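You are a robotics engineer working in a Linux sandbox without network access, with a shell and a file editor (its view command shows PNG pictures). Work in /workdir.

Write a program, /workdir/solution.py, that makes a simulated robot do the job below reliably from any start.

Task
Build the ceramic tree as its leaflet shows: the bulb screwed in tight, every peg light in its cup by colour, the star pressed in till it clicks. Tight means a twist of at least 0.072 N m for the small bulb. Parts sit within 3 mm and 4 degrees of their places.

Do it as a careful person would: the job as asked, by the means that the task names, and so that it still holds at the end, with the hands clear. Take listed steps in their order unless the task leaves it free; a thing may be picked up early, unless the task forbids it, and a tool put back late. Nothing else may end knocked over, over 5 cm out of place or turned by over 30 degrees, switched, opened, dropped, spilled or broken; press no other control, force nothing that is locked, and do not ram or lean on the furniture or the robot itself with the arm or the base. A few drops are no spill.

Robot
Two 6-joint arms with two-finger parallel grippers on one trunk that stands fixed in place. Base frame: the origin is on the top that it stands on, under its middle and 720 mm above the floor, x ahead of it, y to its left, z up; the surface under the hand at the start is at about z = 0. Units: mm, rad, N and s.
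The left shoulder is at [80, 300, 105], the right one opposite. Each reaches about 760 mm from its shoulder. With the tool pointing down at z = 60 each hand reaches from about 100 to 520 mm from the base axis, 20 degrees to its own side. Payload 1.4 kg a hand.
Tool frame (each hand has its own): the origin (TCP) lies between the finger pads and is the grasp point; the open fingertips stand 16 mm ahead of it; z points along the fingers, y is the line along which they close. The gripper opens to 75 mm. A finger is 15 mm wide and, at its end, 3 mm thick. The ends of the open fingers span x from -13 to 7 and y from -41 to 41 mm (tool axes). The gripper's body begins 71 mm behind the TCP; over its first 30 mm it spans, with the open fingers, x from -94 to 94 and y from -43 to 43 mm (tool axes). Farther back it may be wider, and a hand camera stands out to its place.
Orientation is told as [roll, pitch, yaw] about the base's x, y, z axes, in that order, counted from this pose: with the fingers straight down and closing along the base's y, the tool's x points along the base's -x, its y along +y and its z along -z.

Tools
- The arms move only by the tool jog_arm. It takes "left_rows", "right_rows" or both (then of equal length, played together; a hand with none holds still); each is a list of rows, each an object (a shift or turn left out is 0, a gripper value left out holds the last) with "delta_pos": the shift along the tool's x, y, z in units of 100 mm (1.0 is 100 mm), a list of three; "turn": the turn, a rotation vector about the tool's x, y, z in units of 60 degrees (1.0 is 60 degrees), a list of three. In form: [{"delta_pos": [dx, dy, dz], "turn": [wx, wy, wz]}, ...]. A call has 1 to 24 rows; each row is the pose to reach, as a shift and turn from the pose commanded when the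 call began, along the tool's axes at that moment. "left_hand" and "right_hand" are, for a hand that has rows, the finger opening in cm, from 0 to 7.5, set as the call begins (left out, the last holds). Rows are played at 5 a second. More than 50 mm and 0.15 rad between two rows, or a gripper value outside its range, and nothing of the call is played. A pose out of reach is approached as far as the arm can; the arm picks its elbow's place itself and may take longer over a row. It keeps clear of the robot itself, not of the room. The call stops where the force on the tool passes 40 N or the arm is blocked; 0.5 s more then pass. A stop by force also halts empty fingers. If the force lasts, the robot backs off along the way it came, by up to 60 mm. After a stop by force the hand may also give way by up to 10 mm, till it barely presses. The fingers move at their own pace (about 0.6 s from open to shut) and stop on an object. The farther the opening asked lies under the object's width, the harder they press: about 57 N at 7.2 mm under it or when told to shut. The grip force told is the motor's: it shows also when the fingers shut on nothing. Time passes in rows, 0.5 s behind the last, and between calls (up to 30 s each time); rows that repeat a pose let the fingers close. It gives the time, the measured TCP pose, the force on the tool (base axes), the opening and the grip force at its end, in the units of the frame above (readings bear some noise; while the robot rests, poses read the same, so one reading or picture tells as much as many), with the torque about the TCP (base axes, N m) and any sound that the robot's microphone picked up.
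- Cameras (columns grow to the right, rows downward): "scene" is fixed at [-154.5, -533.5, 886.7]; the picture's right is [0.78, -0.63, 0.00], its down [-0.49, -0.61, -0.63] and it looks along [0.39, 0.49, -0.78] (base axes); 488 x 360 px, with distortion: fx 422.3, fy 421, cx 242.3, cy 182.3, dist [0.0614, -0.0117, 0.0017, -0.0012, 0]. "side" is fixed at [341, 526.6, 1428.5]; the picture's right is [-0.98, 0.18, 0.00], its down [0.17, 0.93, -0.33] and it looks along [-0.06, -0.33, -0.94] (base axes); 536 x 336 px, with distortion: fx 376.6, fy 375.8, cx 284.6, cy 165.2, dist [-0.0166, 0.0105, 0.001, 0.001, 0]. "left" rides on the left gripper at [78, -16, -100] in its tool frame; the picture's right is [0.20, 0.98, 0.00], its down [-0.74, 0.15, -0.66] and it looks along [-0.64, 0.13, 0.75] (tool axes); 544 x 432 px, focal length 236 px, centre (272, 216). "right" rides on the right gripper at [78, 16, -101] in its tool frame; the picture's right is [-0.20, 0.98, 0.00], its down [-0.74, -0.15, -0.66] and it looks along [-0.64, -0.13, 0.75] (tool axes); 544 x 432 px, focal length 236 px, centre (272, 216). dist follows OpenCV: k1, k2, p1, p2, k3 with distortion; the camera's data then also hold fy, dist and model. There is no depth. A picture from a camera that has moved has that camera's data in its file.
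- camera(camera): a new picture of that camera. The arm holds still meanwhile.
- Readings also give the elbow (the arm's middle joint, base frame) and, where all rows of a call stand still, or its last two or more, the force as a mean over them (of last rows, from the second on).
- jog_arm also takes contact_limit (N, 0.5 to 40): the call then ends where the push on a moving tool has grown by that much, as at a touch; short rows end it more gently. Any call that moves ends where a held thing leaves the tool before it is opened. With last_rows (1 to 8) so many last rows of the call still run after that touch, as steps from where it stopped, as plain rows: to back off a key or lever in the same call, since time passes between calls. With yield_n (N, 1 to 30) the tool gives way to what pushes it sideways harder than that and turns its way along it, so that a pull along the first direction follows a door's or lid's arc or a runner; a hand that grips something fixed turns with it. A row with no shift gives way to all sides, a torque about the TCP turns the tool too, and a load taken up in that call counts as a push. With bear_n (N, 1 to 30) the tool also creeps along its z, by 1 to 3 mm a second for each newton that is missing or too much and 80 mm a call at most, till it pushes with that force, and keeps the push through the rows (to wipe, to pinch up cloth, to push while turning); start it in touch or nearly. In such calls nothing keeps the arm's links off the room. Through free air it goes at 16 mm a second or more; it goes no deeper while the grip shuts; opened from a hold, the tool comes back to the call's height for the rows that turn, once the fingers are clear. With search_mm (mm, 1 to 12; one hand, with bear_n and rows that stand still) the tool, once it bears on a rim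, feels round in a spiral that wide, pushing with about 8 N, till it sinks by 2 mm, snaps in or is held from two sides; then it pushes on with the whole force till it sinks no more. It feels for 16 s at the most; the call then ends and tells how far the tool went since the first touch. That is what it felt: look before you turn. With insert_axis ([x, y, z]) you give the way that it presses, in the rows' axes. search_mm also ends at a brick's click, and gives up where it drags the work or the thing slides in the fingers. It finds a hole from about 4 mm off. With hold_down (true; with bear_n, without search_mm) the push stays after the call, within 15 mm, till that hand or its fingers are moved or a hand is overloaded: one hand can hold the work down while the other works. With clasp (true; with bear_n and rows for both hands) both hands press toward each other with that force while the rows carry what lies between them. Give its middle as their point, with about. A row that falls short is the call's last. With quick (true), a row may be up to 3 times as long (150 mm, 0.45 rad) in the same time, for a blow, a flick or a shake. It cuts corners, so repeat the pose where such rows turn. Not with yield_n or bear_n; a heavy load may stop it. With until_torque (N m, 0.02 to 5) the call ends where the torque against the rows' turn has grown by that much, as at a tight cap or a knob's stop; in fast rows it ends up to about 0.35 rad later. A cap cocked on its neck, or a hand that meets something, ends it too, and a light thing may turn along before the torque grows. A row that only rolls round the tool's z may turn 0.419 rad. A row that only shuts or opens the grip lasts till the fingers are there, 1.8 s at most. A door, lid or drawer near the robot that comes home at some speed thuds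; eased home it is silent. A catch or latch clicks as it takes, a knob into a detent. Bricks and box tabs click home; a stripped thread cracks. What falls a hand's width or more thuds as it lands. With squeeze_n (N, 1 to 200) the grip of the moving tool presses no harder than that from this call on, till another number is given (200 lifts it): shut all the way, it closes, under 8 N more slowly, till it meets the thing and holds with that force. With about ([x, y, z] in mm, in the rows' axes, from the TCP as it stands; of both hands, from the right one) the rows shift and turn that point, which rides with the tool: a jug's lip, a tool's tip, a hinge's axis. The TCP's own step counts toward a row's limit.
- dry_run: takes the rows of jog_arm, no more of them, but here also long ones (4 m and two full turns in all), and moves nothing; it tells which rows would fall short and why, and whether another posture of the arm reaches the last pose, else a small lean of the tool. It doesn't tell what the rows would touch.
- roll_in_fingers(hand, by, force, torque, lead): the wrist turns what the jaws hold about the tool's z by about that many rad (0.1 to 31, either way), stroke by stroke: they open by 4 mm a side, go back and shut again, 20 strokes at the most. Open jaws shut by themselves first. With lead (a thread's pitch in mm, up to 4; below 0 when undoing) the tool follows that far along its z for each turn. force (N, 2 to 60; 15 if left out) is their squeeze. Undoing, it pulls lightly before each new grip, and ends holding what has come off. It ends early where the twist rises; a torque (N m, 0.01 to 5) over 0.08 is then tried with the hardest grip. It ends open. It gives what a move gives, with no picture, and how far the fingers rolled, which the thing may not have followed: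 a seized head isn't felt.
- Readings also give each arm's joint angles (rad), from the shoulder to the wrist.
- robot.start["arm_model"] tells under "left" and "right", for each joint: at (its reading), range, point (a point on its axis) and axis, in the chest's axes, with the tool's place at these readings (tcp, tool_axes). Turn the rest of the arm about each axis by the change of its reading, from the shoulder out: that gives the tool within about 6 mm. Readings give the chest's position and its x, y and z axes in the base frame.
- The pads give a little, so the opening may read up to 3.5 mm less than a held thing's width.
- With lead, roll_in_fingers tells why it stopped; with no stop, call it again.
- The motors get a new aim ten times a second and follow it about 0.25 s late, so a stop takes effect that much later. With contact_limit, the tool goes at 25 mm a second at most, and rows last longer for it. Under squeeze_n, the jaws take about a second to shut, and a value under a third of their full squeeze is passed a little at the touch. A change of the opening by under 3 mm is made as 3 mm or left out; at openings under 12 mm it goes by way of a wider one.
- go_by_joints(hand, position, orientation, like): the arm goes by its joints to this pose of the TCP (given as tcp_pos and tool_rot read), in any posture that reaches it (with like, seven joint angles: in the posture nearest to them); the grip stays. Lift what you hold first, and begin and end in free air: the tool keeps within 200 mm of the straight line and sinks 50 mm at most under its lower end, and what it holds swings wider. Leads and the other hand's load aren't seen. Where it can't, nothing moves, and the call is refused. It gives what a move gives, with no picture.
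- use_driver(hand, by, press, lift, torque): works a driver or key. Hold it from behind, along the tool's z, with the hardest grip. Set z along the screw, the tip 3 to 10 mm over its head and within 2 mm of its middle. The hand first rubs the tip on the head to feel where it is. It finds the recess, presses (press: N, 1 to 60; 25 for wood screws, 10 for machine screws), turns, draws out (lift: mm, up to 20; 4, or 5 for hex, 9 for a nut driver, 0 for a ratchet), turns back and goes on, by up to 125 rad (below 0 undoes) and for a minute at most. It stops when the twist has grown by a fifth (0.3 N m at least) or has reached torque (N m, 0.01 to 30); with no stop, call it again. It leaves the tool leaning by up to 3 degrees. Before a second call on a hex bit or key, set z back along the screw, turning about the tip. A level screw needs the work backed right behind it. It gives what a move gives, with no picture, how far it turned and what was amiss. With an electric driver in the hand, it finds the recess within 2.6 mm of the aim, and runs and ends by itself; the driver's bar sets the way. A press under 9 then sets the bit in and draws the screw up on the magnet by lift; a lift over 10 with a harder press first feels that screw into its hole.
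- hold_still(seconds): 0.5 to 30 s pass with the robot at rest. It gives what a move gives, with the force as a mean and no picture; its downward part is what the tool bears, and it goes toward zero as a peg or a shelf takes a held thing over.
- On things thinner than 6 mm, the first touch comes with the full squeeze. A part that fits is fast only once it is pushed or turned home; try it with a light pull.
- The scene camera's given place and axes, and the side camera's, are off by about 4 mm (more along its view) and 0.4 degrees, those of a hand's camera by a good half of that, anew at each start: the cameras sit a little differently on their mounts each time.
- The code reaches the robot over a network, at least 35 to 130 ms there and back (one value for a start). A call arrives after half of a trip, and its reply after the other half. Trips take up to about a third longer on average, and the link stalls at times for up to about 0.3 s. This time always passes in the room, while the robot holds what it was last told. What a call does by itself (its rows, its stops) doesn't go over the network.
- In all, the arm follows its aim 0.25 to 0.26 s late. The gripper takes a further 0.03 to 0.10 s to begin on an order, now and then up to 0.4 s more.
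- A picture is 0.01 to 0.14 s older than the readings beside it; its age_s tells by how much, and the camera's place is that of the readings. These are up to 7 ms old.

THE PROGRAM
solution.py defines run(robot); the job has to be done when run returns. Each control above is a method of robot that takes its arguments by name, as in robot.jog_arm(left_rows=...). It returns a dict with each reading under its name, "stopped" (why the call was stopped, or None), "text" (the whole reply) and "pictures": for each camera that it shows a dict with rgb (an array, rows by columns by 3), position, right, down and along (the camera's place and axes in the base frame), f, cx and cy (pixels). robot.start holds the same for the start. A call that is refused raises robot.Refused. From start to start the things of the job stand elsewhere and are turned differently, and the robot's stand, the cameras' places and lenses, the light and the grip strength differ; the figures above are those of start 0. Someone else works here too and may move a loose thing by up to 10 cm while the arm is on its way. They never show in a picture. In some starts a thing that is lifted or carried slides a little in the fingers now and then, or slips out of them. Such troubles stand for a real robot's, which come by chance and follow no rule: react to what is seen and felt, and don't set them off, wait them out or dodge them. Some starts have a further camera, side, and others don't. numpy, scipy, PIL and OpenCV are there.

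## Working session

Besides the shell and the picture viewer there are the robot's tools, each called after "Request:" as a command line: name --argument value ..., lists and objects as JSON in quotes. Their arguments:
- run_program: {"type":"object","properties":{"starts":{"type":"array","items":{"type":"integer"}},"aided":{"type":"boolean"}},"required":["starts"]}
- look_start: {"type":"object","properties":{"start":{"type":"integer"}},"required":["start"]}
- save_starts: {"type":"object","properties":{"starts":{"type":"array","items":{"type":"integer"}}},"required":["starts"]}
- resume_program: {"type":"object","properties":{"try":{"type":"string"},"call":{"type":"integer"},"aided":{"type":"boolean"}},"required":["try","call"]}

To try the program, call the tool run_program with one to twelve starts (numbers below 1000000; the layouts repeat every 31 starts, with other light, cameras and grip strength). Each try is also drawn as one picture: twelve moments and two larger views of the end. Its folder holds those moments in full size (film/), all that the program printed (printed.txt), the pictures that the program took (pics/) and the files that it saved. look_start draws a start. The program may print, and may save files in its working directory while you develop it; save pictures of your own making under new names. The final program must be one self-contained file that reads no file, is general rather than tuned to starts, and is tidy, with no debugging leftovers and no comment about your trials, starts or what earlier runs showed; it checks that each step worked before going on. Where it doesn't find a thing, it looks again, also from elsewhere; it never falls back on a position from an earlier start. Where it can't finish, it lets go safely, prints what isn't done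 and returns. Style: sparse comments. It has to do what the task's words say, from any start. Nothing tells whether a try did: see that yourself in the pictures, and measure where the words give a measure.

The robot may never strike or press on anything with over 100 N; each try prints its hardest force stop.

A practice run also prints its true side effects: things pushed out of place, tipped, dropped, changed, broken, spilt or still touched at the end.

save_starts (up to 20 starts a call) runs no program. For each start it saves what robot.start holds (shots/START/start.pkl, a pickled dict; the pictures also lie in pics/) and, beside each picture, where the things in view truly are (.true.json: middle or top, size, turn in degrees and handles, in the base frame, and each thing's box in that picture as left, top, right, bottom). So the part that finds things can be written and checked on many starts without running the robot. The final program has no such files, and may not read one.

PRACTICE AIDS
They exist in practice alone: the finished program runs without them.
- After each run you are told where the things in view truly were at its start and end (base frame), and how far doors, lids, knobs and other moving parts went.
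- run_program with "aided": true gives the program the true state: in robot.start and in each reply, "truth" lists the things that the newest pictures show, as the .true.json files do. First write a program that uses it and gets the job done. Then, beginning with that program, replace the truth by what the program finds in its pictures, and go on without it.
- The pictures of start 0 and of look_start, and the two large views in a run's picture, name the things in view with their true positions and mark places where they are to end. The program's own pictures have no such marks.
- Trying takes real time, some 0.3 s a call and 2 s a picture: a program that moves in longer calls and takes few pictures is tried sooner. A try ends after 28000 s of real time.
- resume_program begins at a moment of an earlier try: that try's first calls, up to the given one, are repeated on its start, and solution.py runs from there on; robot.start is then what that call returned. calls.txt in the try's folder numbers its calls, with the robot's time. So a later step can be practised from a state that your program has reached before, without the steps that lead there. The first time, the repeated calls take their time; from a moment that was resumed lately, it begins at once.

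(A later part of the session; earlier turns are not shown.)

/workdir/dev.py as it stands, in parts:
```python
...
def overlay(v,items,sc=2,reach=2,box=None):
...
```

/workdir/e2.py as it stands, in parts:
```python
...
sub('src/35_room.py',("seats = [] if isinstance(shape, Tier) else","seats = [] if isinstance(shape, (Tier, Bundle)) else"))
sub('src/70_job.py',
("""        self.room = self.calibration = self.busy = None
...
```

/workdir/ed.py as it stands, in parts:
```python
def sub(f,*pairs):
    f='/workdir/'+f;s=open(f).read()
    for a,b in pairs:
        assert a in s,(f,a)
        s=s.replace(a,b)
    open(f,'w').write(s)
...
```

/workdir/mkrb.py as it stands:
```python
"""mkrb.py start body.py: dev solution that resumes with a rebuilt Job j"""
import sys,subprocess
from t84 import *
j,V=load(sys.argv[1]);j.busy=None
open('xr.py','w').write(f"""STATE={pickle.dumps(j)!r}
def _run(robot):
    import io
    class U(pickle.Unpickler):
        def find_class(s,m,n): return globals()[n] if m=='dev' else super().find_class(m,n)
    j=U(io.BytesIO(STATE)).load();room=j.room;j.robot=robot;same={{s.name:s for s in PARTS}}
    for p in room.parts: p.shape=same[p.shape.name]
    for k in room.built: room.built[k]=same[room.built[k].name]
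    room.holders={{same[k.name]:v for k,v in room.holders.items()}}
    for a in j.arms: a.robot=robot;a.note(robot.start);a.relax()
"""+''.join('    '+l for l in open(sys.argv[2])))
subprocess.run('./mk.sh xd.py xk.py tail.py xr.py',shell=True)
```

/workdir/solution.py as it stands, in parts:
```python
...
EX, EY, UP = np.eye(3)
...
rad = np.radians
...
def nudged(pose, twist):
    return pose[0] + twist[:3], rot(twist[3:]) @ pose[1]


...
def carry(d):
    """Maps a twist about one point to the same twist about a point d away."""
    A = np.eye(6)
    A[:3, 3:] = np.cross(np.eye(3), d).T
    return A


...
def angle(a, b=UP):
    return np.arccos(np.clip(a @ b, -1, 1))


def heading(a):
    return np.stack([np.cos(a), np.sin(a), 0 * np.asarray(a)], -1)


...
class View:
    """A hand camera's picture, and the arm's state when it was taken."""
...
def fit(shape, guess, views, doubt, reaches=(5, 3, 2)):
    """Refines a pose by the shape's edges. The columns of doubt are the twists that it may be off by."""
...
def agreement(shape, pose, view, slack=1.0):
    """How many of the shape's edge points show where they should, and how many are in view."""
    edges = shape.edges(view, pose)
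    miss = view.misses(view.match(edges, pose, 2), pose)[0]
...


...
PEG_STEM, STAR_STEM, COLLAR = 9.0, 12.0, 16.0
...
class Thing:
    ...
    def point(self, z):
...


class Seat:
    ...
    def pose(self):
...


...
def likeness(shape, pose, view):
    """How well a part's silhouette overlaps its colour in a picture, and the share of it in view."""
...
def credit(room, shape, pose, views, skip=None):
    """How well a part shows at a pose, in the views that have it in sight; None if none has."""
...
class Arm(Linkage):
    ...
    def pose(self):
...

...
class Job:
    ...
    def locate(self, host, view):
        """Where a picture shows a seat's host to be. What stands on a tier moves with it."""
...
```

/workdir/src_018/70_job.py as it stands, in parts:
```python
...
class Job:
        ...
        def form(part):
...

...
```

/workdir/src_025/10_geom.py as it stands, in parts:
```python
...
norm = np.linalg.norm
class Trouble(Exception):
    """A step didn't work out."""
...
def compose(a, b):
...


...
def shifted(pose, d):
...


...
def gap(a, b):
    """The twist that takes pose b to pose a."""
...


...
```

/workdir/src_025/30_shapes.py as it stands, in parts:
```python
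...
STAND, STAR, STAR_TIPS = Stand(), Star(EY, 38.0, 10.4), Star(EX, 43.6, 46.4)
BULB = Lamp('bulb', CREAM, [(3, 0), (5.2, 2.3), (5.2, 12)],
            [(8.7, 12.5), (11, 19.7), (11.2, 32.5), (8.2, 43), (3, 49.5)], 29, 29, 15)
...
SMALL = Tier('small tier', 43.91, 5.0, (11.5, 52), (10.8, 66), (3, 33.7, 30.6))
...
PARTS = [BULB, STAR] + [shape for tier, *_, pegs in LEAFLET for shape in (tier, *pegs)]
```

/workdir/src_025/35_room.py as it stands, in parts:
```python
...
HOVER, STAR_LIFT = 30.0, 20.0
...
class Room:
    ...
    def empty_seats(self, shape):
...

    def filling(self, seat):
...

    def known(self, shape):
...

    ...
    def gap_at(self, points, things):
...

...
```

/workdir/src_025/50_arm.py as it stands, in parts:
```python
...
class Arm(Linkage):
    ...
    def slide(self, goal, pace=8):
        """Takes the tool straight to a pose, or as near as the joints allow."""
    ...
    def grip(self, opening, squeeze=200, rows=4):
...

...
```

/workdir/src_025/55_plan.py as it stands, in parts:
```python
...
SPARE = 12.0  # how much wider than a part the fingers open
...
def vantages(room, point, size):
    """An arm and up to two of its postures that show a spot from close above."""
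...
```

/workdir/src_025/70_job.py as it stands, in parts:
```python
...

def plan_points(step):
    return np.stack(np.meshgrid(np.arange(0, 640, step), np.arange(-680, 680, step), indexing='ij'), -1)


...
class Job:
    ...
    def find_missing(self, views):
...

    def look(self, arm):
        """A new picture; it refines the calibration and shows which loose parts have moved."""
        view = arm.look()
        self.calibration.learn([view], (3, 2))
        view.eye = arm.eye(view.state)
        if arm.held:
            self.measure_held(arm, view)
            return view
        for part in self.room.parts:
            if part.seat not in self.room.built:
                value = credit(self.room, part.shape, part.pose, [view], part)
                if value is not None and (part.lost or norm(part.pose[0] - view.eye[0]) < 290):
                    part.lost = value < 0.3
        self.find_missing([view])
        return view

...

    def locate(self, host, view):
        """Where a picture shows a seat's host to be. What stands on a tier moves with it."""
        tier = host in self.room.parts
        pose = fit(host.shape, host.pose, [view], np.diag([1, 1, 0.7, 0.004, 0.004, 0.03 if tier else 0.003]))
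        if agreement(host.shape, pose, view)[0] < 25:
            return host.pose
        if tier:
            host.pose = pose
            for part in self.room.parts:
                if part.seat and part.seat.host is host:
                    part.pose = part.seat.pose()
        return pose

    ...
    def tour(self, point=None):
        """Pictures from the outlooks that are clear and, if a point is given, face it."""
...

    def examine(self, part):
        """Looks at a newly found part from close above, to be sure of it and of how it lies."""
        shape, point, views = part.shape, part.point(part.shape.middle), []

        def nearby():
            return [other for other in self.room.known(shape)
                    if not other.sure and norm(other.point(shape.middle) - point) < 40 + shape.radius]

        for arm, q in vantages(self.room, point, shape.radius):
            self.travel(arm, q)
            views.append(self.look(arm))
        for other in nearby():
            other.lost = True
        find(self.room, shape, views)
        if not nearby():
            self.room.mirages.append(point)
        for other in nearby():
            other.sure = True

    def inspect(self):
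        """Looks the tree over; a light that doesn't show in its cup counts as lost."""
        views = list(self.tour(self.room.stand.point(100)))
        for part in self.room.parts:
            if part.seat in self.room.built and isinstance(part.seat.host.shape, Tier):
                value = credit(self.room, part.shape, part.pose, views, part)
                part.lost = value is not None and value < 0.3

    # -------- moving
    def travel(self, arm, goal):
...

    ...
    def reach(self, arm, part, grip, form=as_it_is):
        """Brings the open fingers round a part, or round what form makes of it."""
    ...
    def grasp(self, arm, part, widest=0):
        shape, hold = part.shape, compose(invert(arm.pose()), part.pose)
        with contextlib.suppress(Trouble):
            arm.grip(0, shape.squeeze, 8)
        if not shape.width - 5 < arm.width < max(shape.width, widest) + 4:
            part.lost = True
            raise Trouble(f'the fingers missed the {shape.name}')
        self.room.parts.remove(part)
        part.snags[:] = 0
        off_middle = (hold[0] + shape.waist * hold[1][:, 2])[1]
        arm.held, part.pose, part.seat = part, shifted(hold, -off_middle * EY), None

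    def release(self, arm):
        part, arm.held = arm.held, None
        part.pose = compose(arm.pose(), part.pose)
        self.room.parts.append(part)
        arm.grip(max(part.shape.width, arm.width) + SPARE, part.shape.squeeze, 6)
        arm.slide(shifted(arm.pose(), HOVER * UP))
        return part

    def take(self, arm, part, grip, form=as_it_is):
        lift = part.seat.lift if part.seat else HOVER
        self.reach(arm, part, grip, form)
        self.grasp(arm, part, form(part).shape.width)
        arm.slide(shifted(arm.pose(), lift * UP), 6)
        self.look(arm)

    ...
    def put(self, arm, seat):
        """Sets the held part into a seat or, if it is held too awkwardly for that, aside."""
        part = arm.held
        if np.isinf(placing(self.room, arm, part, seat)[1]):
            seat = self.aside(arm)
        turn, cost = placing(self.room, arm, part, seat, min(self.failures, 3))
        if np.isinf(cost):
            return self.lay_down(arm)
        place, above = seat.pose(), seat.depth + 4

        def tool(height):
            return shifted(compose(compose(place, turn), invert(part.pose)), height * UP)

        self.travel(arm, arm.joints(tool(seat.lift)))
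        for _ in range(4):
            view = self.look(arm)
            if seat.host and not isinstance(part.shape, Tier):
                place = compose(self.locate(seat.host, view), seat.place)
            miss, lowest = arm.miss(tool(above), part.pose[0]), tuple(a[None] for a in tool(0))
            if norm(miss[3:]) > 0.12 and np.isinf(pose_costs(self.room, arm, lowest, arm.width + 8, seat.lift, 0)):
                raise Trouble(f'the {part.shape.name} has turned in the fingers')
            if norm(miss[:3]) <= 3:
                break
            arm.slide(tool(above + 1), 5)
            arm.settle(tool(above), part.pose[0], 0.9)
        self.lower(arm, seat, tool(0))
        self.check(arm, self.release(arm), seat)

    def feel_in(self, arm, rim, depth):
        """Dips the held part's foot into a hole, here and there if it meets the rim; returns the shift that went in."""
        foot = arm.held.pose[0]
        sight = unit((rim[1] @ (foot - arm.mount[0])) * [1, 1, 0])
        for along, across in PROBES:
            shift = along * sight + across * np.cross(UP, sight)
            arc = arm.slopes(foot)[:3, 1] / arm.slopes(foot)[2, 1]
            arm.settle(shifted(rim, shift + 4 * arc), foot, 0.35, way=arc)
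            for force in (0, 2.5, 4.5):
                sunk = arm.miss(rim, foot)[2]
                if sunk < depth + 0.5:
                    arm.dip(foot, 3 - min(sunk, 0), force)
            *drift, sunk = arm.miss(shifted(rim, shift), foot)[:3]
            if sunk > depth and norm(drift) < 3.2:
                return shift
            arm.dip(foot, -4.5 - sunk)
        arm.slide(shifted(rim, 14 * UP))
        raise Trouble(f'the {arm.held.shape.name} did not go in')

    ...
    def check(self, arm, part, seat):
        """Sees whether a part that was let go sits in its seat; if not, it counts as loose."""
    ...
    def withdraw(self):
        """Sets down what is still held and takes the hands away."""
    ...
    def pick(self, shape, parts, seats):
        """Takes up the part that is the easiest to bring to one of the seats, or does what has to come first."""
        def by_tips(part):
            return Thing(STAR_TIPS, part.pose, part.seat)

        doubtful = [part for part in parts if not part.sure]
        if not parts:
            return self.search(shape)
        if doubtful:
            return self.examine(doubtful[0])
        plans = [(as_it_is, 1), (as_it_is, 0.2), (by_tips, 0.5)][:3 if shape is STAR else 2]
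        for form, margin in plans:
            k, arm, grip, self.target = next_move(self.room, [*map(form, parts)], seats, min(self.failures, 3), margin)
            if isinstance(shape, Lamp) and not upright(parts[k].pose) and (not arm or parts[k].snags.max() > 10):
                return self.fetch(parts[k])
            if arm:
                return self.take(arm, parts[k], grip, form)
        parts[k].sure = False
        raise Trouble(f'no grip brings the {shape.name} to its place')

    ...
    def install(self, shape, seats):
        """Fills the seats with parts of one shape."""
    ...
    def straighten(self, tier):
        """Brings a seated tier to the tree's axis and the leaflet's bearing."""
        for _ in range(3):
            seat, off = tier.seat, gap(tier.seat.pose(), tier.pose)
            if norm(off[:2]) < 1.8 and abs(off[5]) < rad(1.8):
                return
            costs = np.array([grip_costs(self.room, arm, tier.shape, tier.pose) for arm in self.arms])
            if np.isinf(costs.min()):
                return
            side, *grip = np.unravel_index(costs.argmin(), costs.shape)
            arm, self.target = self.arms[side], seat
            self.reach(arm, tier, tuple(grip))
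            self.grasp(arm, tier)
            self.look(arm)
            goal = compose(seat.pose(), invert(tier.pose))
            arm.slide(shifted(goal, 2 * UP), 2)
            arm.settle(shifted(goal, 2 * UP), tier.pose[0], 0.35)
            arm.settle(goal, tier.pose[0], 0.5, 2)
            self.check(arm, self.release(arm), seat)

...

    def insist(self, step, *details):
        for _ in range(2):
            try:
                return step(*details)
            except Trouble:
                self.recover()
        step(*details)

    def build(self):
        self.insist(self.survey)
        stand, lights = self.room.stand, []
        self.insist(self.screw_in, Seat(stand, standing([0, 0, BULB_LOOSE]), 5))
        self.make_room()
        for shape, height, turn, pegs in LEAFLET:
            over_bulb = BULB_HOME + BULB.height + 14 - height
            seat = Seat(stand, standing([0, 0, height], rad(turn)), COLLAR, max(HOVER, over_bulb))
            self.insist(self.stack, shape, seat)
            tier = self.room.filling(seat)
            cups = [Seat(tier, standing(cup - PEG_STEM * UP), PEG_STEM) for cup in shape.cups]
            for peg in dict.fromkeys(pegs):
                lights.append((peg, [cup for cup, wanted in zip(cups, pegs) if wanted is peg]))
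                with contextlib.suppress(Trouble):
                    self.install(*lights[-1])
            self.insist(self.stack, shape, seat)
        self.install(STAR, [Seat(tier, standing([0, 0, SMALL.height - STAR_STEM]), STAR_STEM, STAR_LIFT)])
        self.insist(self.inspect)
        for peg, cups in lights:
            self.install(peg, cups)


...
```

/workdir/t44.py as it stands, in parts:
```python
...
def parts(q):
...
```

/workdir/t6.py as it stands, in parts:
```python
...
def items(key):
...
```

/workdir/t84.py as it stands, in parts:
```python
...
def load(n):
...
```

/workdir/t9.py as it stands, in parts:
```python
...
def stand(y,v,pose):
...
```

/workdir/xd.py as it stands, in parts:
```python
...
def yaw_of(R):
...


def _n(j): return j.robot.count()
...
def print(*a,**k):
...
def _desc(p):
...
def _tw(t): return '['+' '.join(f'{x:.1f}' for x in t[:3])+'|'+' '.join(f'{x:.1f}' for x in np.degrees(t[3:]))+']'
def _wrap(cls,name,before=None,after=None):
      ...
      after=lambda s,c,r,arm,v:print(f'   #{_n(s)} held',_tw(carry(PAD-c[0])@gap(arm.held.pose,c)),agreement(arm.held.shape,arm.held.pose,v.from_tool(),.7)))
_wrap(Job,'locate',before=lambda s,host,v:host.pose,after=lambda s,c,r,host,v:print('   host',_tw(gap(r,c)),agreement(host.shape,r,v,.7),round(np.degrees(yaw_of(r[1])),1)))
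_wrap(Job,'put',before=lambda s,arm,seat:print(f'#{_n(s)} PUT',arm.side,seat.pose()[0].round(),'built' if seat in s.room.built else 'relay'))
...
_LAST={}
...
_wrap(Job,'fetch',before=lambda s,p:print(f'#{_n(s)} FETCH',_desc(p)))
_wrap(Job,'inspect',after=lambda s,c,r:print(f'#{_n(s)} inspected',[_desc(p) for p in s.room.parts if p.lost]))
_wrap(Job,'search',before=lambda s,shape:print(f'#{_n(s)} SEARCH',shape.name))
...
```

```bash
cd /workdir; cp final_025.py solution.py; export OMP_NUM_THREADS=1 OPENBLAS_NUM_THREADS=1; cat > t90.py <<'EOF'
from t84 import *
j,_=load('1263');room=j.room
S=[]
for k,d in pickle.load(open('runs/027_start1263/seen.pkl','rb')):
    v=View.__new__(View);v.__dict__.update(d);v.rgb=v.rgb.astype('f4');v.arm=j.arms[v.arm=='right'];S.append((k,v))
ims=[]
for k in dict.fromkeys(k for k,v in S):
    part=room.parts[k];shape=part.shape;views=[v for kk,v in S if kk==k]
    for v in views: j.locate(part.seat.host,v)
    place=part.seat.pose();doubt=carry(-PEG_STEM*UP)@np.diag([.7,.7,1.5,.1,.1,.1])
    def score(pose): return np.mean([likeness(shape,pose,v)[0] for v in views])
    leans=[nudged(place,carry(-PEG_STEM*UP)@np.r_[2.5*UP,.4*heading(a)]) for a in rad(np.arange(0,360,45))]
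    up=fit(shape,place,views,doubt,(5,3,2));best=fit(shape,max(leans,key=score),views,doubt,(5,3,2))
    def d(p): return f'{score(p):.2f} t{np.degrees(angle(p[1][:,2])):.0f} z{p[0][2]-place[0][2]:.1f} {(p[0]+16.5*p[1][:,2]).round(1)} {sum(agreement(shape,p,v,.7) for v in views)}'
    print(k,shape.name[:3],[None if (c:=credit(room,shape,place,[v],part)) is None else round(float(c),2) for v in views],'up',d(up),'| lean',d(best))
    if k in(15,14,13,11,9,6):
        for v in views: ims.append(overlay(v,[(shape,max(up,best,key=score))],4,2,(part.point(18),38)))
ims+=[ims[0]*0]*(-len(ims)%4);cv2.imwrite('v/a.png',np.vstack([np.hstack(ims[i:i+4]) for i in range(0,len(ims),4)]))
EOF
python t90.py
```

```text
15 ora [0.68, 0.8] up 0.77 t2 z1.2 [265.4 104.  175.7] [51 95] | lean 0.77 t18 z4.6 [264.2 105.3 178.2] [47 85]
14 ora [0.57, 0.46] up 0.76 t21 z2.2 [325.9 102.6 175.3] [61 85] | lean 0.78 t22 z2.6 [325.8 102.7 175.5] [57 84]
13 ora [0.4, 0.51] up 0.61 t11 z-0.7 [292.9  54.7 171.7] [28 88] | lean 0.68 t26 z5.6 [292.4  55.4 176.5] [ 44 107]
11 blu [0.68, 0.87] up 0.82 t3 z-0.1 [241.9  56.7 121.2] [47 86] | lean 0.67 t24 z1.7 [244.   55.2 121.7] [34 80]
10 blu [0.79, 0.86] up 0.86 t2 z2.2 [263.8 135.2 124.6] [54 85] | lean 0.86 t1 z2.6 [263.5 135.3 124.9] [55 88]
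9 blu [0.82, 0.77] up 0.86 t3 z-0.5 [344.1 110.9 122. ] [57 86] | lean 0.82 t15 z1.7 [343.2 112.3 123.6] [40 72]
8 blu [0.79] up 0.83 t0 z-0.5 [322.6  33.  123. ] [26 35] | lean 0.84 t23 z4.2 [321.6  33.3 126.4] [26 35]
6 yel [0.62, 0.77] up 0.69 t2 z0.8 [221.2  44.5  68.9] [41 69] | lean 0.65 t16 z2.4 [222.9  43.   69.9] [32 71]
5 red [0.64, 0.84] up 0.81 t2 z-1.4 [221.3 126.5  67.8] [41 67] | lean 0.71 t13 z2.2 [222.1 126.2  71. ] [40 77]
4 yel [0.78, 0.77] up 0.89 t3 z0.7 [294.5 168.   69.5] [49 71] | lean 0.85 t13 z0.5 [294.3 168.2  69. ] [51 81]
3 red [0.86, 0.8] up 0.83 t7 z0.5 [367.2 125.8  69.5] [47 68] | lean 0.77 t9 z1.3 [367.3 126.   70.3] [45 77]
2 yel [0.82] up 0.82 t7 z0.4 [366.7  43.5  69.5] [28 35] | lean 0.80 t9 z1.9 [366.8  43.4  70.9] [27 35]
1 red [0.58, 0.85] up 0.73 t3 z0.9 [292.9   2.2  69.6] [46 70] | lean 0.73 t4 z1.1 [293.    2.2  69.8] [41 70]
```

View /workdir/v/a.png

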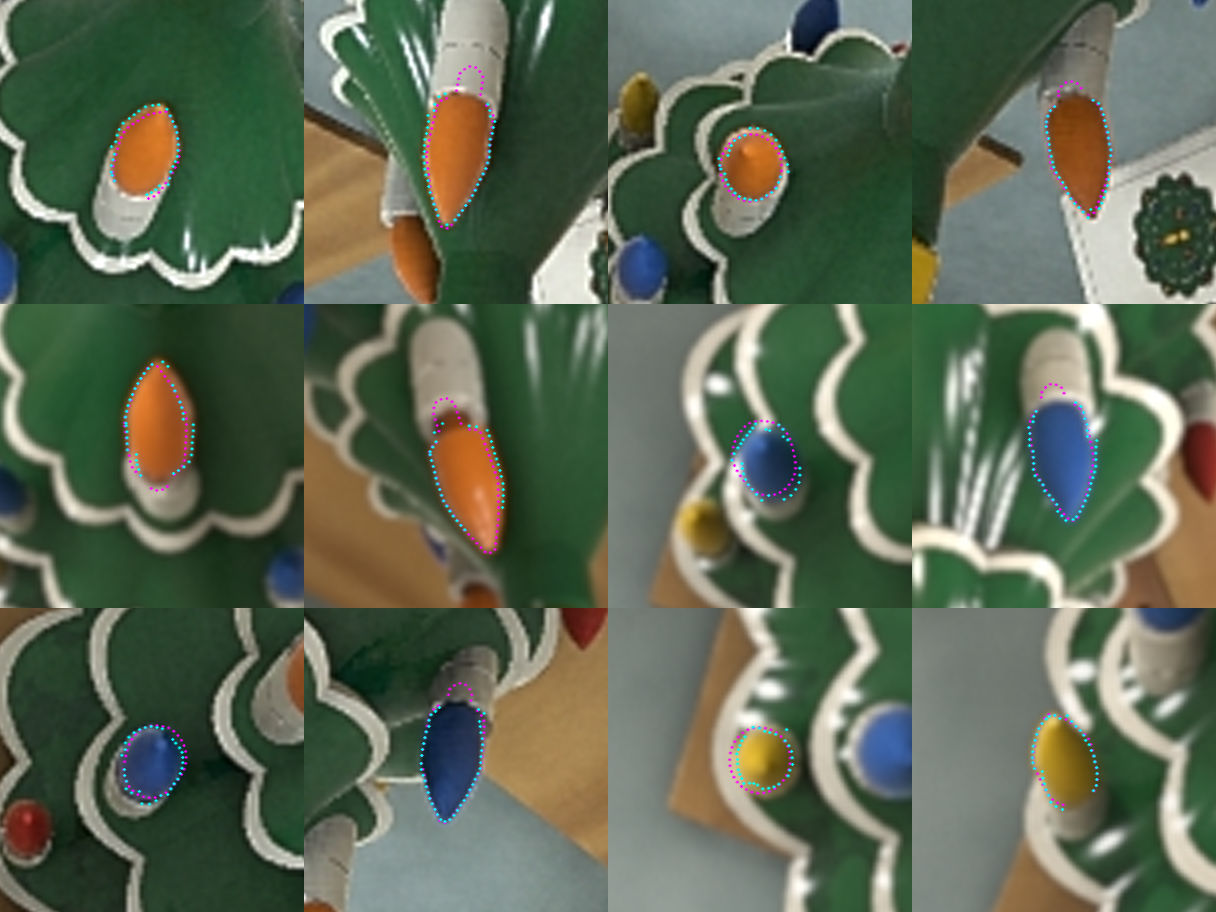

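```bash
cd /workdir; export OMP_NUM_THREADS=1 OPENBLAS_NUM_THREADS=1; cat ed.py; cat > e1.py <<'EOF'
from ed import sub
sub('src/70_job.py',
('''    def examine(self, part):
        """Looks at a newly found part from close above, to be sure of it and of how it lies."""
        shape, point, views = part.shape, part.point(part.shape.middle), []
''','''    def close_looks(self, part):
        views = []
        for arm, q in vantages(self.room, part.point(part.shape.middle), part.shape.radius):
            self.travel(arm, q)
            views.append(self.look(arm))
        return views

    def examine(self, part):
        """Looks at a newly found part from close above, to be sure of it and of how it lies."""
        shape, point = part.shape, part.point(part.shape.middle)
'''),
('''        for arm, q in vantages(self.room, point, shape.radius):
            self.travel(arm, q)
            views.append(self.look(arm))
        for other in nearby():
''','''        views = self.close_looks(part)
        for other in nearby():
'''),
('''    def inspect(self):
        """Looks the tree over; a light that doesn't show in its cup counts as lost."""
        views = list(self.tour(self.room.stand.point(100)))
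        for part in self.room.parts:
            if part.seat in self.room.built and isinstance(part.seat.host.shape, Tier):
                value = credit(self.room, part.shape, part.pose, views, part)
                part.lost = value is not None and value < 0.3
''','''    def scrutinise(self, light):
        """Looks at a light on the tree from close by; if it leans in its cup it counts as loose, if gone as lost."""
        shape, views, pivot = light.shape, self.close_looks(light), carry(-PEG_STEM * UP)

        def score(pose):
            return credit(self.room, shape, pose, views, light) or 0

        self.locate(light.seat.host, *views)
        value = credit(self.room, shape, light.pose, views, light)
        if value is not None:
            leans = [nudged(light.pose, pivot @ np.r_[2.5 * UP, 0.4 * heading(a)]) for a in rad(np.arange(0, 360, 45))]
            pose = fit(shape, max(leans, key=score), views, pivot @ np.diag([0.7, 0.7, 1.5, 0.1, 0.1, 0.1]))
            light.lost = max(value, score(pose)) < 0.4
            if value < 0.65 and score(pose) > max(value + 0.15, 0.4) and angle(pose[1][:, 2]) > rad(14):
                light.pose, light.seat = pose, None

    def inspect(self):
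        """Looks the tree over, and more closely at the lights that don't show well."""
        views = list(self.tour(self.room.stand.point(100)))
        for part in [part for part in self.room.parts if part.seat in self.room.built and part.shape is not BULB]:
            if isinstance(part.shape, Tier):
                self.locate(part, *views)
        for part in [part for part in self.room.parts if part.seat in self.room.built and part.seat.host.seat]:
            value = credit(self.room, part.shape, part.pose, views, part)
            part.lost = value is not None and value < 0.3
            if part.shape is not STAR and (value or 0) < 0.68:
                self.scrutinise(part)
'''),
('''    def locate(self, host, view):
        """Where a picture shows a seat's host to be. What stands on a tier moves with it."""
        tier = host in self.room.parts
        pose = fit(host.shape, host.pose, [view], np.diag([1, 1, 0.7, 0.004, 0.004, 0.03 if tier else 0.003]))
        if agreement(host.shape, pose, view)[0] < 25:
''','''    def locate(self, host, *views):
        """Where pictures show a seat's host to be. What stands on a tier moves with it."""
        tier = host in self.room.parts
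        pose = fit(host.shape, host.pose, views, np.diag([1, 1, 0.7, 0.004, 0.004, 0.03 if tier else 0.003]))
        if sum(agreement(host.shape, pose, view)[0] for view in views) < 25:
'''),
('''    def release(self, arm):
        part, arm.held = arm.held, None
        part.pose = compose(arm.pose(), part.pose)
        self.room.parts.append(part)
        arm.grip(max(part.shape.width, arm.width) + SPARE, part.shape.squeeze, 6)
        arm.slide(shifted(arm.pose(), HOVER * UP))
        return part
''','''    def release(self, arm, roomy=False):
        """Lets go and lifts the hand; where there is room, it opens wide and draws back."""
        part, arm.held = arm.held, None
        part.pose = compose(arm.pose(), part.pose)
        self.room.parts.append(part)
        arm.grip(max(part.shape.width, arm.width) + SPARE * (3 if roomy else 1), part.shape.squeeze, 6)
        arm.slide(shifted(arm.pose(), HOVER * (-arm.pose()[1][:, 2] if roomy else UP)))
        return part
'''),
('''        self.check(arm, self.release(arm), seat)

    def feel_in''','''        self.check(arm, self.release(arm, part.shape is STAR and seat in self.room.built), seat)

    def feel_in'''),
('''        lift = part.seat.lift if part.seat else HOVER
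        self.reach(arm, part, grip, form)
        self.grasp(arm, part, form(part).shape.width)
        arm.slide(shifted(arm.pose(), lift * UP), 6)
''','''        lift, axis = part.seat.lift if part.seat else HOVER, part.pose[1][:, 2]
        self.reach(arm, part, grip, form)
        self.grasp(arm, part, form(part).shape.width)
        if isinstance(part.shape, Lamp) and rad(12) < angle(axis) < rad(45):  # it leans in a hole
            arm.slide(shifted(arm.pose(), 6 * axis), 3)
        arm.slide(shifted(arm.pose(), lift * UP), 6)
'''),
('''            if sunk > depth and norm(drift) < 3.2:
''','''            if sunk > depth and norm(drift) < (3.2 if isinstance(arm.held.shape, Lamp) else 7):
'''),
('''            seat, off = tier.seat, gap(tier.seat.pose(), tier.pose)
            if norm(off[:2]) < 1.8 and abs(off[5]) < rad(1.8):
                return
            costs''','''            if astray(tier) < 1.8:
                return
            costs'''),
('''            arm, self.target = self.arms[side], seat
            self.reach(arm, tier''','''            arm, seat, self.target = self.arms[side], tier.seat, tier.seat
            self.reach(arm, tier'''),
('''def plan_points(step):''','''def astray(tier):
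    """How far a seated tier is off its place: in mm or in degrees, whichever is more."""
    off = gap(tier.seat.pose(), tier.pose)
    return max(norm(off[:2]), np.degrees(abs(off[5])))


def plan_points(step):'''),
('''    def insist(self, step''','''    def touch_up(self, top):
        """Looks the tree over and puts right what has shifted, till all of it sits."""
        room = self.room
        for last in (False, False, True):
            self.insist(self.inspect)
            missing = [shape for shape in dict.fromkeys(PARTS) if room.empty_seats(shape)]
            askew = room.filling(top) is None or astray(room.filling(top)) > 2.8
            if last or not (missing or askew):
                break
            if askew:
                self.insist(self.stack, SMALL, top)
            for shape in missing:
                self.install(shape, room.empty_seats(shape))
        for seat, shape in room.built.items():
            if room.filling(seat) is None or isinstance(shape, Tier) and astray(room.filling(seat)) > 3.6:
                raise Trouble(f'the {shape.name} does not sit right')

    def insist(self, step'''),
('''        stand, lights = self.room.stand, []
''','''        stand = self.room.stand
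'''),
('''                lights.append((peg, [cup for cup, wanted in zip(cups, pegs) if wanted is peg]))
                with contextlib.suppress(Trouble):
                    self.install(*lights[-1])
''','''                with contextlib.suppress(Trouble):
                    self.install(peg, [cup for cup, wanted in zip(cups, pegs) if wanted is peg])
'''),
('''        self.insist(self.inspect)
        for peg, cups in lights:
            self.install(peg, cups)
''','''        self.touch_up(seat)
'''))
sub('src/70_job.py',('''        for part in [part for part in self.room.parts if part.seat in self.room.built and part.shape is not BULB]:
            if isinstance(part.shape, Tier):
                self.locate(part, *views)
        for part in [part for part in self.room.parts if part.seat in self.room.built and part.seat.host.seat]:
            value = credit(self.room, part.shape, part.pose, views, part)
            part.lost = value is not None and value < 0.3
            if part.shape is not STAR and (value or 0) < 0.68:
                self.scrutinise(part)
''','''        fitted = [part for part in self.room.parts if part.seat in self.room.built]
        for part in fitted:
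            if isinstance(part.shape, Tier):
                self.locate(part, *views)
        for part in fitted:
            if isinstance(part.seat.host.shape, Tier):
                value = credit(self.room, part.shape, part.pose, views, part)
                part.lost = value is not None and value < 0.3
                if part.shape is not STAR and (value or 0) < 0.68:
                    self.scrutinise(part)
'''))
sub('xd.py',("""_wrap(Job,'locate',before=lambda s,host,v:host.pose,after=lambda s,c,r,host,v:print('   host',_tw(gap(r,c)),agreement(host.shape,r,v,.7),round(np.degrees(yaw_of(r[1])),1)))""",
"""_wrap(Job,'locate',before=lambda s,host,*v:host.pose,after=lambda s,c,r,host,*V:print('   host',_tw(gap(r,c)),sum(agreement(host.shape,r,v,.7) for v in V),round(np.degrees(yaw_of(r[1])),1)))
_wrap(Job,'scrutinise',before=lambda s,p:print(f'#{_n(s)} SCRUT',_desc(p),_LAST.get('value')),after=lambda s,c,r,p:print('   verdict',_desc(p),p.lost))"""),
("""print(f'#{_n(s)} inspected',[_desc(p) for p in s.room.parts if p.lost]))""","""print(f'#{_n(s)} inspected',[_desc(p) for p in s.room.parts if p.lost or not p.seat],[round(float(astray(p)),1) for p in s.room.parts if isinstance(p.shape,Tier) and p.seat]))"""))
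EOF
python e1.py; cat > body.py <<'EOF'
top=[s for s,shape in room.built.items() if shape is SMALL][0]
try: j.touch_up(top)
except Trouble as e: print('not finished',e)
j.withdraw()
EOF
python mkrb.py 1263 body.py
```

```text
def sub(f,*pairs):
    f='/workdir/'+f;s=open(f).read()
    for a,b in pairs:
        assert a in s,(f,a)
        s=s.replace(a,b)
    open(f,'w').write(s)
def between(f,a,b,new):
    f='/workdir/'+f;s=open(f).read();i=s.index(a);j=s.index(b,i) if b else len(s);open(f,'w').write(s[:i]+new+s[j:])
2142 solution.py
```

Request:
resume_program --try "025_start1263" --call 887 --aided true

```text
start 1263: the program ran to its end; ended at 2039 s after 244 calls; force stops 0; side effects: none; picture: runs/028_start1263/film.png
truly, at the start (base frame, mm): large tree tier middle [445.0, 431.0, 43.0], turned 125.0 degrees; yellow peg light middle [261.0, -259.0, 29.0], turned -88.0 degrees; yellow peg light middle [314.0, -413.0, 27.0], turned -94.0 degrees; yellow peg light middle [287.0, -518.0, 6.0], turned -174.0 degrees; medium tree tier middle [397.0, -269.0, 41.0], turned -76.0 degrees; blue peg light middle [329.0, 242.0, 27.0], turned 125.0 degrees; blue peg light middle [264.0, -339.0, 29.0], turned -88.0 degrees; small tree tier middle [442.0, 88.0, 43.0], turned 152.0 degrees; orange peg light middle [263.0, -299.0, 29.0], turned -88.0 degrees; orange peg light middle [312.0, -441.0, 27.0], turned 10.0 degrees; small bulb middle [347.0, -411.0, 37.0], turned -88.0 degrees; yellow star middle [427.0, -408.0, 43.0], turned -88.0 degrees; tree work board middle [355.0, 245.0, 11.0], turned -90.0 degrees; tree parts board middle [364.0, -340.0, 13.0], turned -88.0 degrees; tree stand middle [295.0, 87.0, 33.0], turned -90.0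 degrees; tree leaflet middle [642.0, 12.0, 133.0], turned -89.0 degrees
truly, at the end (base frame, mm): large tree tier middle [296.0, 87.0, 73.0], turned 91.0 degrees; red peg light middle [223.0, 127.0, 69.0], turned -145.0 degrees; yellow peg light middle [224.0, 44.0, 69.0], turned -70.0 degrees; red peg light middle [368.0, 128.0, 69.0], turned 2.0 degrees; yellow peg light middle [369.0, 45.0, 69.0], turned 34.0 degrees; medium tree tier middle [295.0, 88.0, 121.0], turned -60.0 degrees; blue peg light middle [266.0, 138.0, 122.0], turned -169.0 degrees; blue peg light middle [345.0, 117.0, 122.0], turned -158.0 degrees; blue peg light middle [324.0, 38.0, 122.0], turned 75.0 degrees; blue peg light middle [245.0, 58.0, 122.0], turned -20.0 degrees; small tree tier middle [295.0, 89.0, 169.0], turned 153.0 degrees; orange peg light middle [265.0, 104.0, 174.0], turned -135.0 degrees; orange peg light middle [296.0, 56.0, 174.0], turned -32.0 degrees; orange peg light middle [372.0, -181.0, 6.0], turned 79.0 degrees; yellow star middle [295.0, 89.0, 221.0], turned 95.0 degrees; tree parts board middle [365.0, -340.0, 13.0], turned -88.0 degrees
#152 TROUBLE no grip brings the orange peg light to its place
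#158 SEARCH orange peg light
#165 SEARCH orange peg light
#172 SEARCH orange peg light
#179 SEARCH orange peg light
#186 SEARCH orange peg light
#193 SEARCH orange peg light
#200 SEARCH orange peg light
#207 SEARCH orange peg light
not finished the orange peg light could not be brought to its place
calls 244 pics 62 cpu 41
```

```bash
cd /workdir; cp solution.py dev_028.py; cp final_025.py solution.py; cat runs/028_start1263/trace.txt | cut -c1-130 | sed 's/^ *//' | paste -sd';' | sed -E 's/;(#[0-9]+ (PUT|TAKE|STRAIGHT|SCRUT|TROUBLE))/\n\1/g' | cut -c1-900
```

```text
host [-0.5 0.2 0.5|-0.2 0.2 -0.4] [ 240 1190] -90.6;host [-0.7 0.3 0.3|-0.1 0.4 -0.4] [268 874] -61.1;host [-0.5 -1.1 1.0|-0.2 0.1 -4.0] [285 521] -95.3
#11 SCRUT blul(322,32,123 S) 0.67;host [0.6 1.4 -1.6|0.2 -0.0 0.2] [133 524] -61.0;verdict blul(323,34,122 S) False
#18 SCRUT blul(345,113,121 S) 0.59;host [-0.2 -1.5 1.4|0.0 0.0 0.1] [136 589] -60.8;verdict blul(345,112,122 S) False
#25 SCRUT oral(291,50,175 S) 0.33;host [0.8 1.2 -2.4|0.3 -0.3 0.0] [219 485] -95.3;verdict oral(292,55,177 T24) False
#31 SCRUT oral(325,99,173 S) 0.62;host [0.2 -0.9 1.2|-0.3 -0.1 -0.1] [192 440] -95.4;verdict oral(326,103,176 T23) False;#38 inspected ['oral(292,55,177 T24)', 'oral(326,103,176 T23)'] [1.3, 2.8, 4.4]
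#38 STRAIGHT [-1.4 1.7 0.2|0.3 0.2 4.4];#49 held [0.0 0.0 0.0|0.0 0.0 0.0] [ 28 211];#59 check [0.1 -0.4 0.7|0.0 -0.1 0.7] 0.54
#59 TAKE right oral(326,103,176 T23) az 200 tilt -67.5;#79 held [-2.0 -0.1 -1.1|-0.5 -0.8 1.1] [43 65];width 11.6
#79 PUT right [293.  52. 158.] built;#82 held [0.8 -0.0 0.3|-1.0 -0.9 2.2] [48 77];host [-0.9 -0.6 -1.2|-0.2 0.0 1.3] [ 85 162] -88.9;#91 held [0.2 0.0 -0.0|-0.0 0.1 0.1] [42 80];host [-0.0 -0.7 0.5|-0.0 -0.1 -0.3] [ 61 137] -89.2;#100 held [0.1 -0.1 -0.2|0.1 0.3 -0.2] [39 82];host [0.8 -0.9 0.3|-0.1 -0.0 -0.5] [ 68 139] -89.8;#109 held [0.1 0.2 -0.3|-0.2 0.0 0.5] [41 79];host [-1.1 0.0 -0.1|-0.2 -0.2 -0.4] [ 65 134] -90.1;dip0 [ -2.   -2.9 -15.2] [-10.1 -12.5 -13.1];dip2.5 [-12.3 -18.2  -9.8];dip4.5 [-16.3 -20.7   1.1];up;dip0 [-0.  -1.4 -2.8] [-0.8 -2.5  2.1];dip2.5 [-1.5 -1.9  2.3];dip4.5 [-1.3 -3.6  2.3];up;dip0 [ 0.8  2.4 -2.2] [-0.2  1.2  5.8];IN [-0.2 -2. ];#149 held [0.1 -0.0 0.2|-0.0 0.1 0.2] [29 73];host [0.7 0.4 0.2|0.0 0.1 0.2] [ 41 100] -89.9;shows True [-0.5 -1.1 0.4|- 1;#149 down [-0.4 0.8 -0.8|0.4 -0.5 -0.6];host [0.4 3.8 -0.6|-0.1 0.0 1.3] [ 97 160] -88.6;#152 check [-1.
#152 TROUBLE no grip brings the orange peg light to its place;#152 EXAMINE oral(292,55,177 T24);found [];#158 SEARCH orange peg light;#159 EXAMINE oral(292,55,177 T24);found [];#165 SEARCH orange peg light;#166 EXAMINE oral(292,55,177 T24);found [];#172 SEARCH orange peg light;#173 EXAMINE oral(292,55,177 T24);found [];#179 SEARCH orange peg light;#180 EXAMINE oral(292,55,177 T24);found [];#186 SEARCH orange peg light;#187 EXAMINE oral(292,55,177 T24);found [];#193 SEARCH orange peg light;#194 EXAMINE oral(292,55,177 T24);found [];#200 SEARCH orange peg light;#201 EXAMINE oral(292,55,177 T24);found [];#207 SEARCH orange peg light;#208 EXAMINE oral(292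,55,177 T24);found [];#214 SEARCH orange peg light;#215 EXAMINE oral(292,55,177 T24);found [];#221 SEARCH orange peg light;#222 EXAMINE oral(292,55,177 T24);found [];#228 SEARCH orange peg light;#229 EXAMINE oral(292,55,177 T24);found [];#23
```

```bash
cd /workdir; export OMP_NUM_THREADS=1 OPENBLAS_NUM_THREADS=1; cat > e2.py <<'EOF'
from ed import sub
sub('src/70_job.py',
('''                    part.lost = value < 0.3
        self.find_missing([view])
''','''                    others = [other for other in self.room.known(part.shape) if other.sure and other is not part]
                    part.lost = value < 0.3 or self.room.gap_at(part.point(part.shape.middle), others) < 0
        self.find_missing([view])
'''),
('''            return self.examine(doubtful[0])
        plans =''','''            return self.examine(doubtful[0])
        for part, seat in itertools.product(parts, seats):
            if norm(part.pose[0] - seat.pose()[0]) < 12:  # what is stuck in a seat has to come out first
                parts, seats = [part], [seat]
        plans ='''),
('astray(room.filling(top)) > 2.8','astray(room.filling(top)) > 3.2'),
('astray(room.filling(seat)) > 3.6','astray(room.filling(seat)) > 4'))
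EOF
python e2.py; python mkrb.py 1263 body.py
```

```text
2146 solution.py
```

Request:
resume_program --try "025_start1263" --call 887 --aided true

```text
start 1263: the program ran to its end; ended at 2056 s after 269 calls; force stops 0; side effects: none; picture: runs/029_start1263/film.png
truly, at the start (base frame, mm): large tree tier middle [445.0, 431.0, 43.0], turned 125.0 degrees; yellow peg light middle [261.0, -259.0, 29.0], turned -88.0 degrees; yellow peg light middle [314.0, -413.0, 27.0], turned -94.0 degrees; yellow peg light middle [287.0, -518.0, 6.0], turned -174.0 degrees; medium tree tier middle [397.0, -269.0, 41.0], turned -76.0 degrees; blue peg light middle [329.0, 242.0, 27.0], turned 125.0 degrees; blue peg light middle [264.0, -339.0, 29.0], turned -88.0 degrees; small tree tier middle [442.0, 88.0, 43.0], turned 152.0 degrees; orange peg light middle [263.0, -299.0, 29.0], turned -88.0 degrees; orange peg light middle [312.0, -441.0, 27.0], turned 10.0 degrees; small bulb middle [347.0, -411.0, 37.0], turned -88.0 degrees; yellow star middle [427.0, -408.0, 43.0], turned -88.0 degrees; tree work board middle [355.0, 245.0, 11.0], turned -90.0 degrees; tree parts board middle [364.0, -340.0, 13.0], turned -88.0 degrees; tree stand middle [295.0, 87.0, 33.0], turned -90.0 degrees; tree leaflet middle [642.0, 12.0, 133.0], turned -89.0 degrees
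truly, at the end (base frame, mm): large tree tier middle [296.0, 87.0, 73.0], turned 91.0 degrees; red peg light middle [223.0, 127.0, 69.0], turned -145.0 degrees; yellow peg light middle [224.0, 44.0, 69.0], turned -70.0 degrees; yellow peg light middle [295.0, 170.0, 69.0], turned -18.0 degrees; red peg light middle [368.0, 129.0, 69.0], turned 3.0 degrees; yellow peg light middle [369.0, 46.0, 69.0], turned 31.0 degrees; medium tree tier middle [297.0, 86.0, 121.0], turned -60.0 degrees; blue peg light middle [267.0, 136.0, 122.0], turned -169.0 degrees; blue peg light middle [347.0, 115.0, 122.0], turned -158.0 degrees; blue peg light middle [326.0, 35.0, 122.0], turned 75.0 degrees; blue peg light middle [246.0, 57.0, 122.0], turned -20.0 degrees; small tree tier middle [296.0, 86.0, 169.0], turned 150.0 degrees; orange peg light middle [267.0, 102.0, 174.0], turned -140.0 degrees; orange peg light middle [325.0, 102.0, 174.0], turned -21.0 degrees; orange peg light middle [297.0, 52.0, 174.0], turned 102.0 degrees; yellow star middle [296.0, 86.0, 221.0], turned 92.0 degrees
#106 TROUBLE no grip brings the orange peg light to its place
#213 TROUBLE the right arm stopped: stopped in row 1 (right hand): the held
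#214 SEARCH orange peg light
calls 269 pics 55 cpu 55
```

```bash
cd /workdir; cp final_025.py solution.py; cat $(ls -d runs/* | tail -1)/trace.txt | cut -c1-130 | sed 's/^ *//' | paste -sd';' | sed -E 's/;(#[0-9]+ (PUT|TAKE|STRAIGHT|SCRUT|TROUBLE))/\n\1/g' | cut -c1-1000
```

```text
host [-0.6 0.6 0.5|-0.1 0.2 -0.5] [ 220 1187] -90.7;host [-0.8 0.7 0.3|0.1 0.4 -0.5] [235 875] -61.3;host [-0.5 -0.9 1.1|-0.2 -0.0 -4.2] [241 523] -95.4
#11 SCRUT yell(366,42,70 S) 0.64;host [0.3 0.8 -1.7|0.2 -0.1 0.5] [ 98 664] -90.3;verdict yell(367,44,68 S) False
#15 SCRUT redl(367,128,68 S) 0.66;host [-0.1 -0.9 0.6|-0.0 -0.7 -0.4] [ 80 696] -90.7;verdict redl(367,126,69 S) False
#21 SCRUT yell(220,44,68 S) 0.67;host [0.5 0.5 -0.8|0.1 0.0 0.2] [ 90 763] -90.5;verdict yell(221,44,67 S) False
#26 SCRUT blul(322,32,123 S) 0.61;host [0.5 0.9 -0.8|-0.1 -0.3 0.3] [132 524] -60.9;verdict blul(322,33,123 S) False
#33 SCRUT blul(345,113,122 S) 0.66;host [-0.2 -1.3 0.6|0.2 -0.0 0.1] [138 586] -60.9;verdict blul(345,112,122 S) False
#40 SCRUT oral(290,51,175 S) 0.33;host [1.2 0.7 -2.6|-0.1 -0.1 -0.1] [197 483] -95.5;verdict oral(292,55,176 T26) False
#46 SCRUT oral(325,99,172 S) 0.64;host [-0.2 -1.3 1.0|0.6 -0.2 0.5] [184 434] -95.0;verdict oral(326,101,175 T20) False;#52 inspected ['oral(292,55,176 T26)', 'oral(326,101,175 T20)'] [1.2, 2.7, 4.0]
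#52 STRAIGHT [-1.5 2.3 0.6|-0.2 0.3 4.0];#68 held [0.0 0.0 0.0|0.0 0.0 0.0] [ 26 205];#81 check [-0.4 -1.2 -0.6|-0.2 0.1 -6.3] 0.55;#94 held [0.0 0.0 0.0|0.0 0.0 0.0] [ 21 210];#106 check [0.6 -0.6 0.9|0.1 0.1 0.1] 0.55
#106 TROUBLE no grip brings the orange peg light to its place;#107 EXAMINE oral(326,101,175 T20);found ['oral(292,55,176 T26)']
#114 TAKE right oral(292,55,176 T26) az 30 tilt 67.5;#125 held [-0.2 -0.6 -0.3|0.1 -0.1 0.1] [ 3 34];width 11.1
#125 PUT right [293.  51. 158.] built;#128 held [0.7 0.1 0.6|-0.1 1.0 -0.1] [ 5 32];host [1.2 -0.2 -1.7|-0.1 -0.1 -0.4] [ 56 199] -91.3;#132 held [-0.2 -0.1 -0.2|0.1 -0.4 0.2] [ 5 32];host [-0.2 0.3 -0.2|-0.1 -0.1 -0.1] [ 64 204] -91.4;dip0 [ 1.8  0.2 -3.3] [ 2.1 -0.1 -2.7];dip2.5 [ 2.3 -0.5 -2.8];dip4.5 [ 2.6 -1.2 -2.7];up;dip0 [ 2.  -0.9 -3.6] [ 2.3 -1.  -3.1];dip2.5 [ 2.6 -1.  -3.1];dip4.5 [ 2.5 -1.  -3.2];up;dip0 [-0.8  1.5 -3.3] [ 0.4  0.6 -3.1];dip2.5 [ 0.5 -0.  -3.2];dip4.5 [ 0.8 -0.6 -3.3];up;dip0 [ 2.5  0.2 -3.4] [ 2.8 -0.3 -2. ];dip2.5 [ 2.5  0.  -1.8];dip4.5 [ 2.9 -0.7 -2. ];up;dip0 [-0.8 -0.1 -3.1] [-1.1 -0.4  1.1];dip2.5 [-0.9 -1.2  2. ];dip4.5 [-0.4 -1.8  2.1];up;dip0 [ 1.   2.2 -3. ] [ 1.4  1.2 -1.2];dip2.5 [1.7 1.3 0.5];dip4.5 [1.8 0.3 1. ];up;dip0 [-0.1 -2.  -2.3] [-0.5 -2.1 -0.4];dip2.5 [-0.3 -2.3 -0.3];dip4.5 [-0.1 -3.1 -0.3];up;dip0 [ 3.2 -2.4 -2.7] [ 3.2 -2.8 -0.4];dip2.5 [ 2.8 -2.7 -0.3];dip4.5 [ 3.2 -3.1 -0.3];up
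#213 TROUBLE the right arm stopped: stopped in row 1 (right hand): the held thing left the tool; the commanded pose is now the mea;#214 SEARCH orange peg light;host [-0.3 -0.2 2.1|-0.2 0.3 0.3] [ 237 1160] -90.2;host [1.1 1.1 0.4|-0.2 -0.1 -0.0] [261 887] -60.9;host [-0.4 -1.2 2.0|-0.3 0.2 0.6] [294 520] -90.8;#268 inspected [] [1.1, 2.2, 2.1];calls 269 pics 55 cpu 55
```

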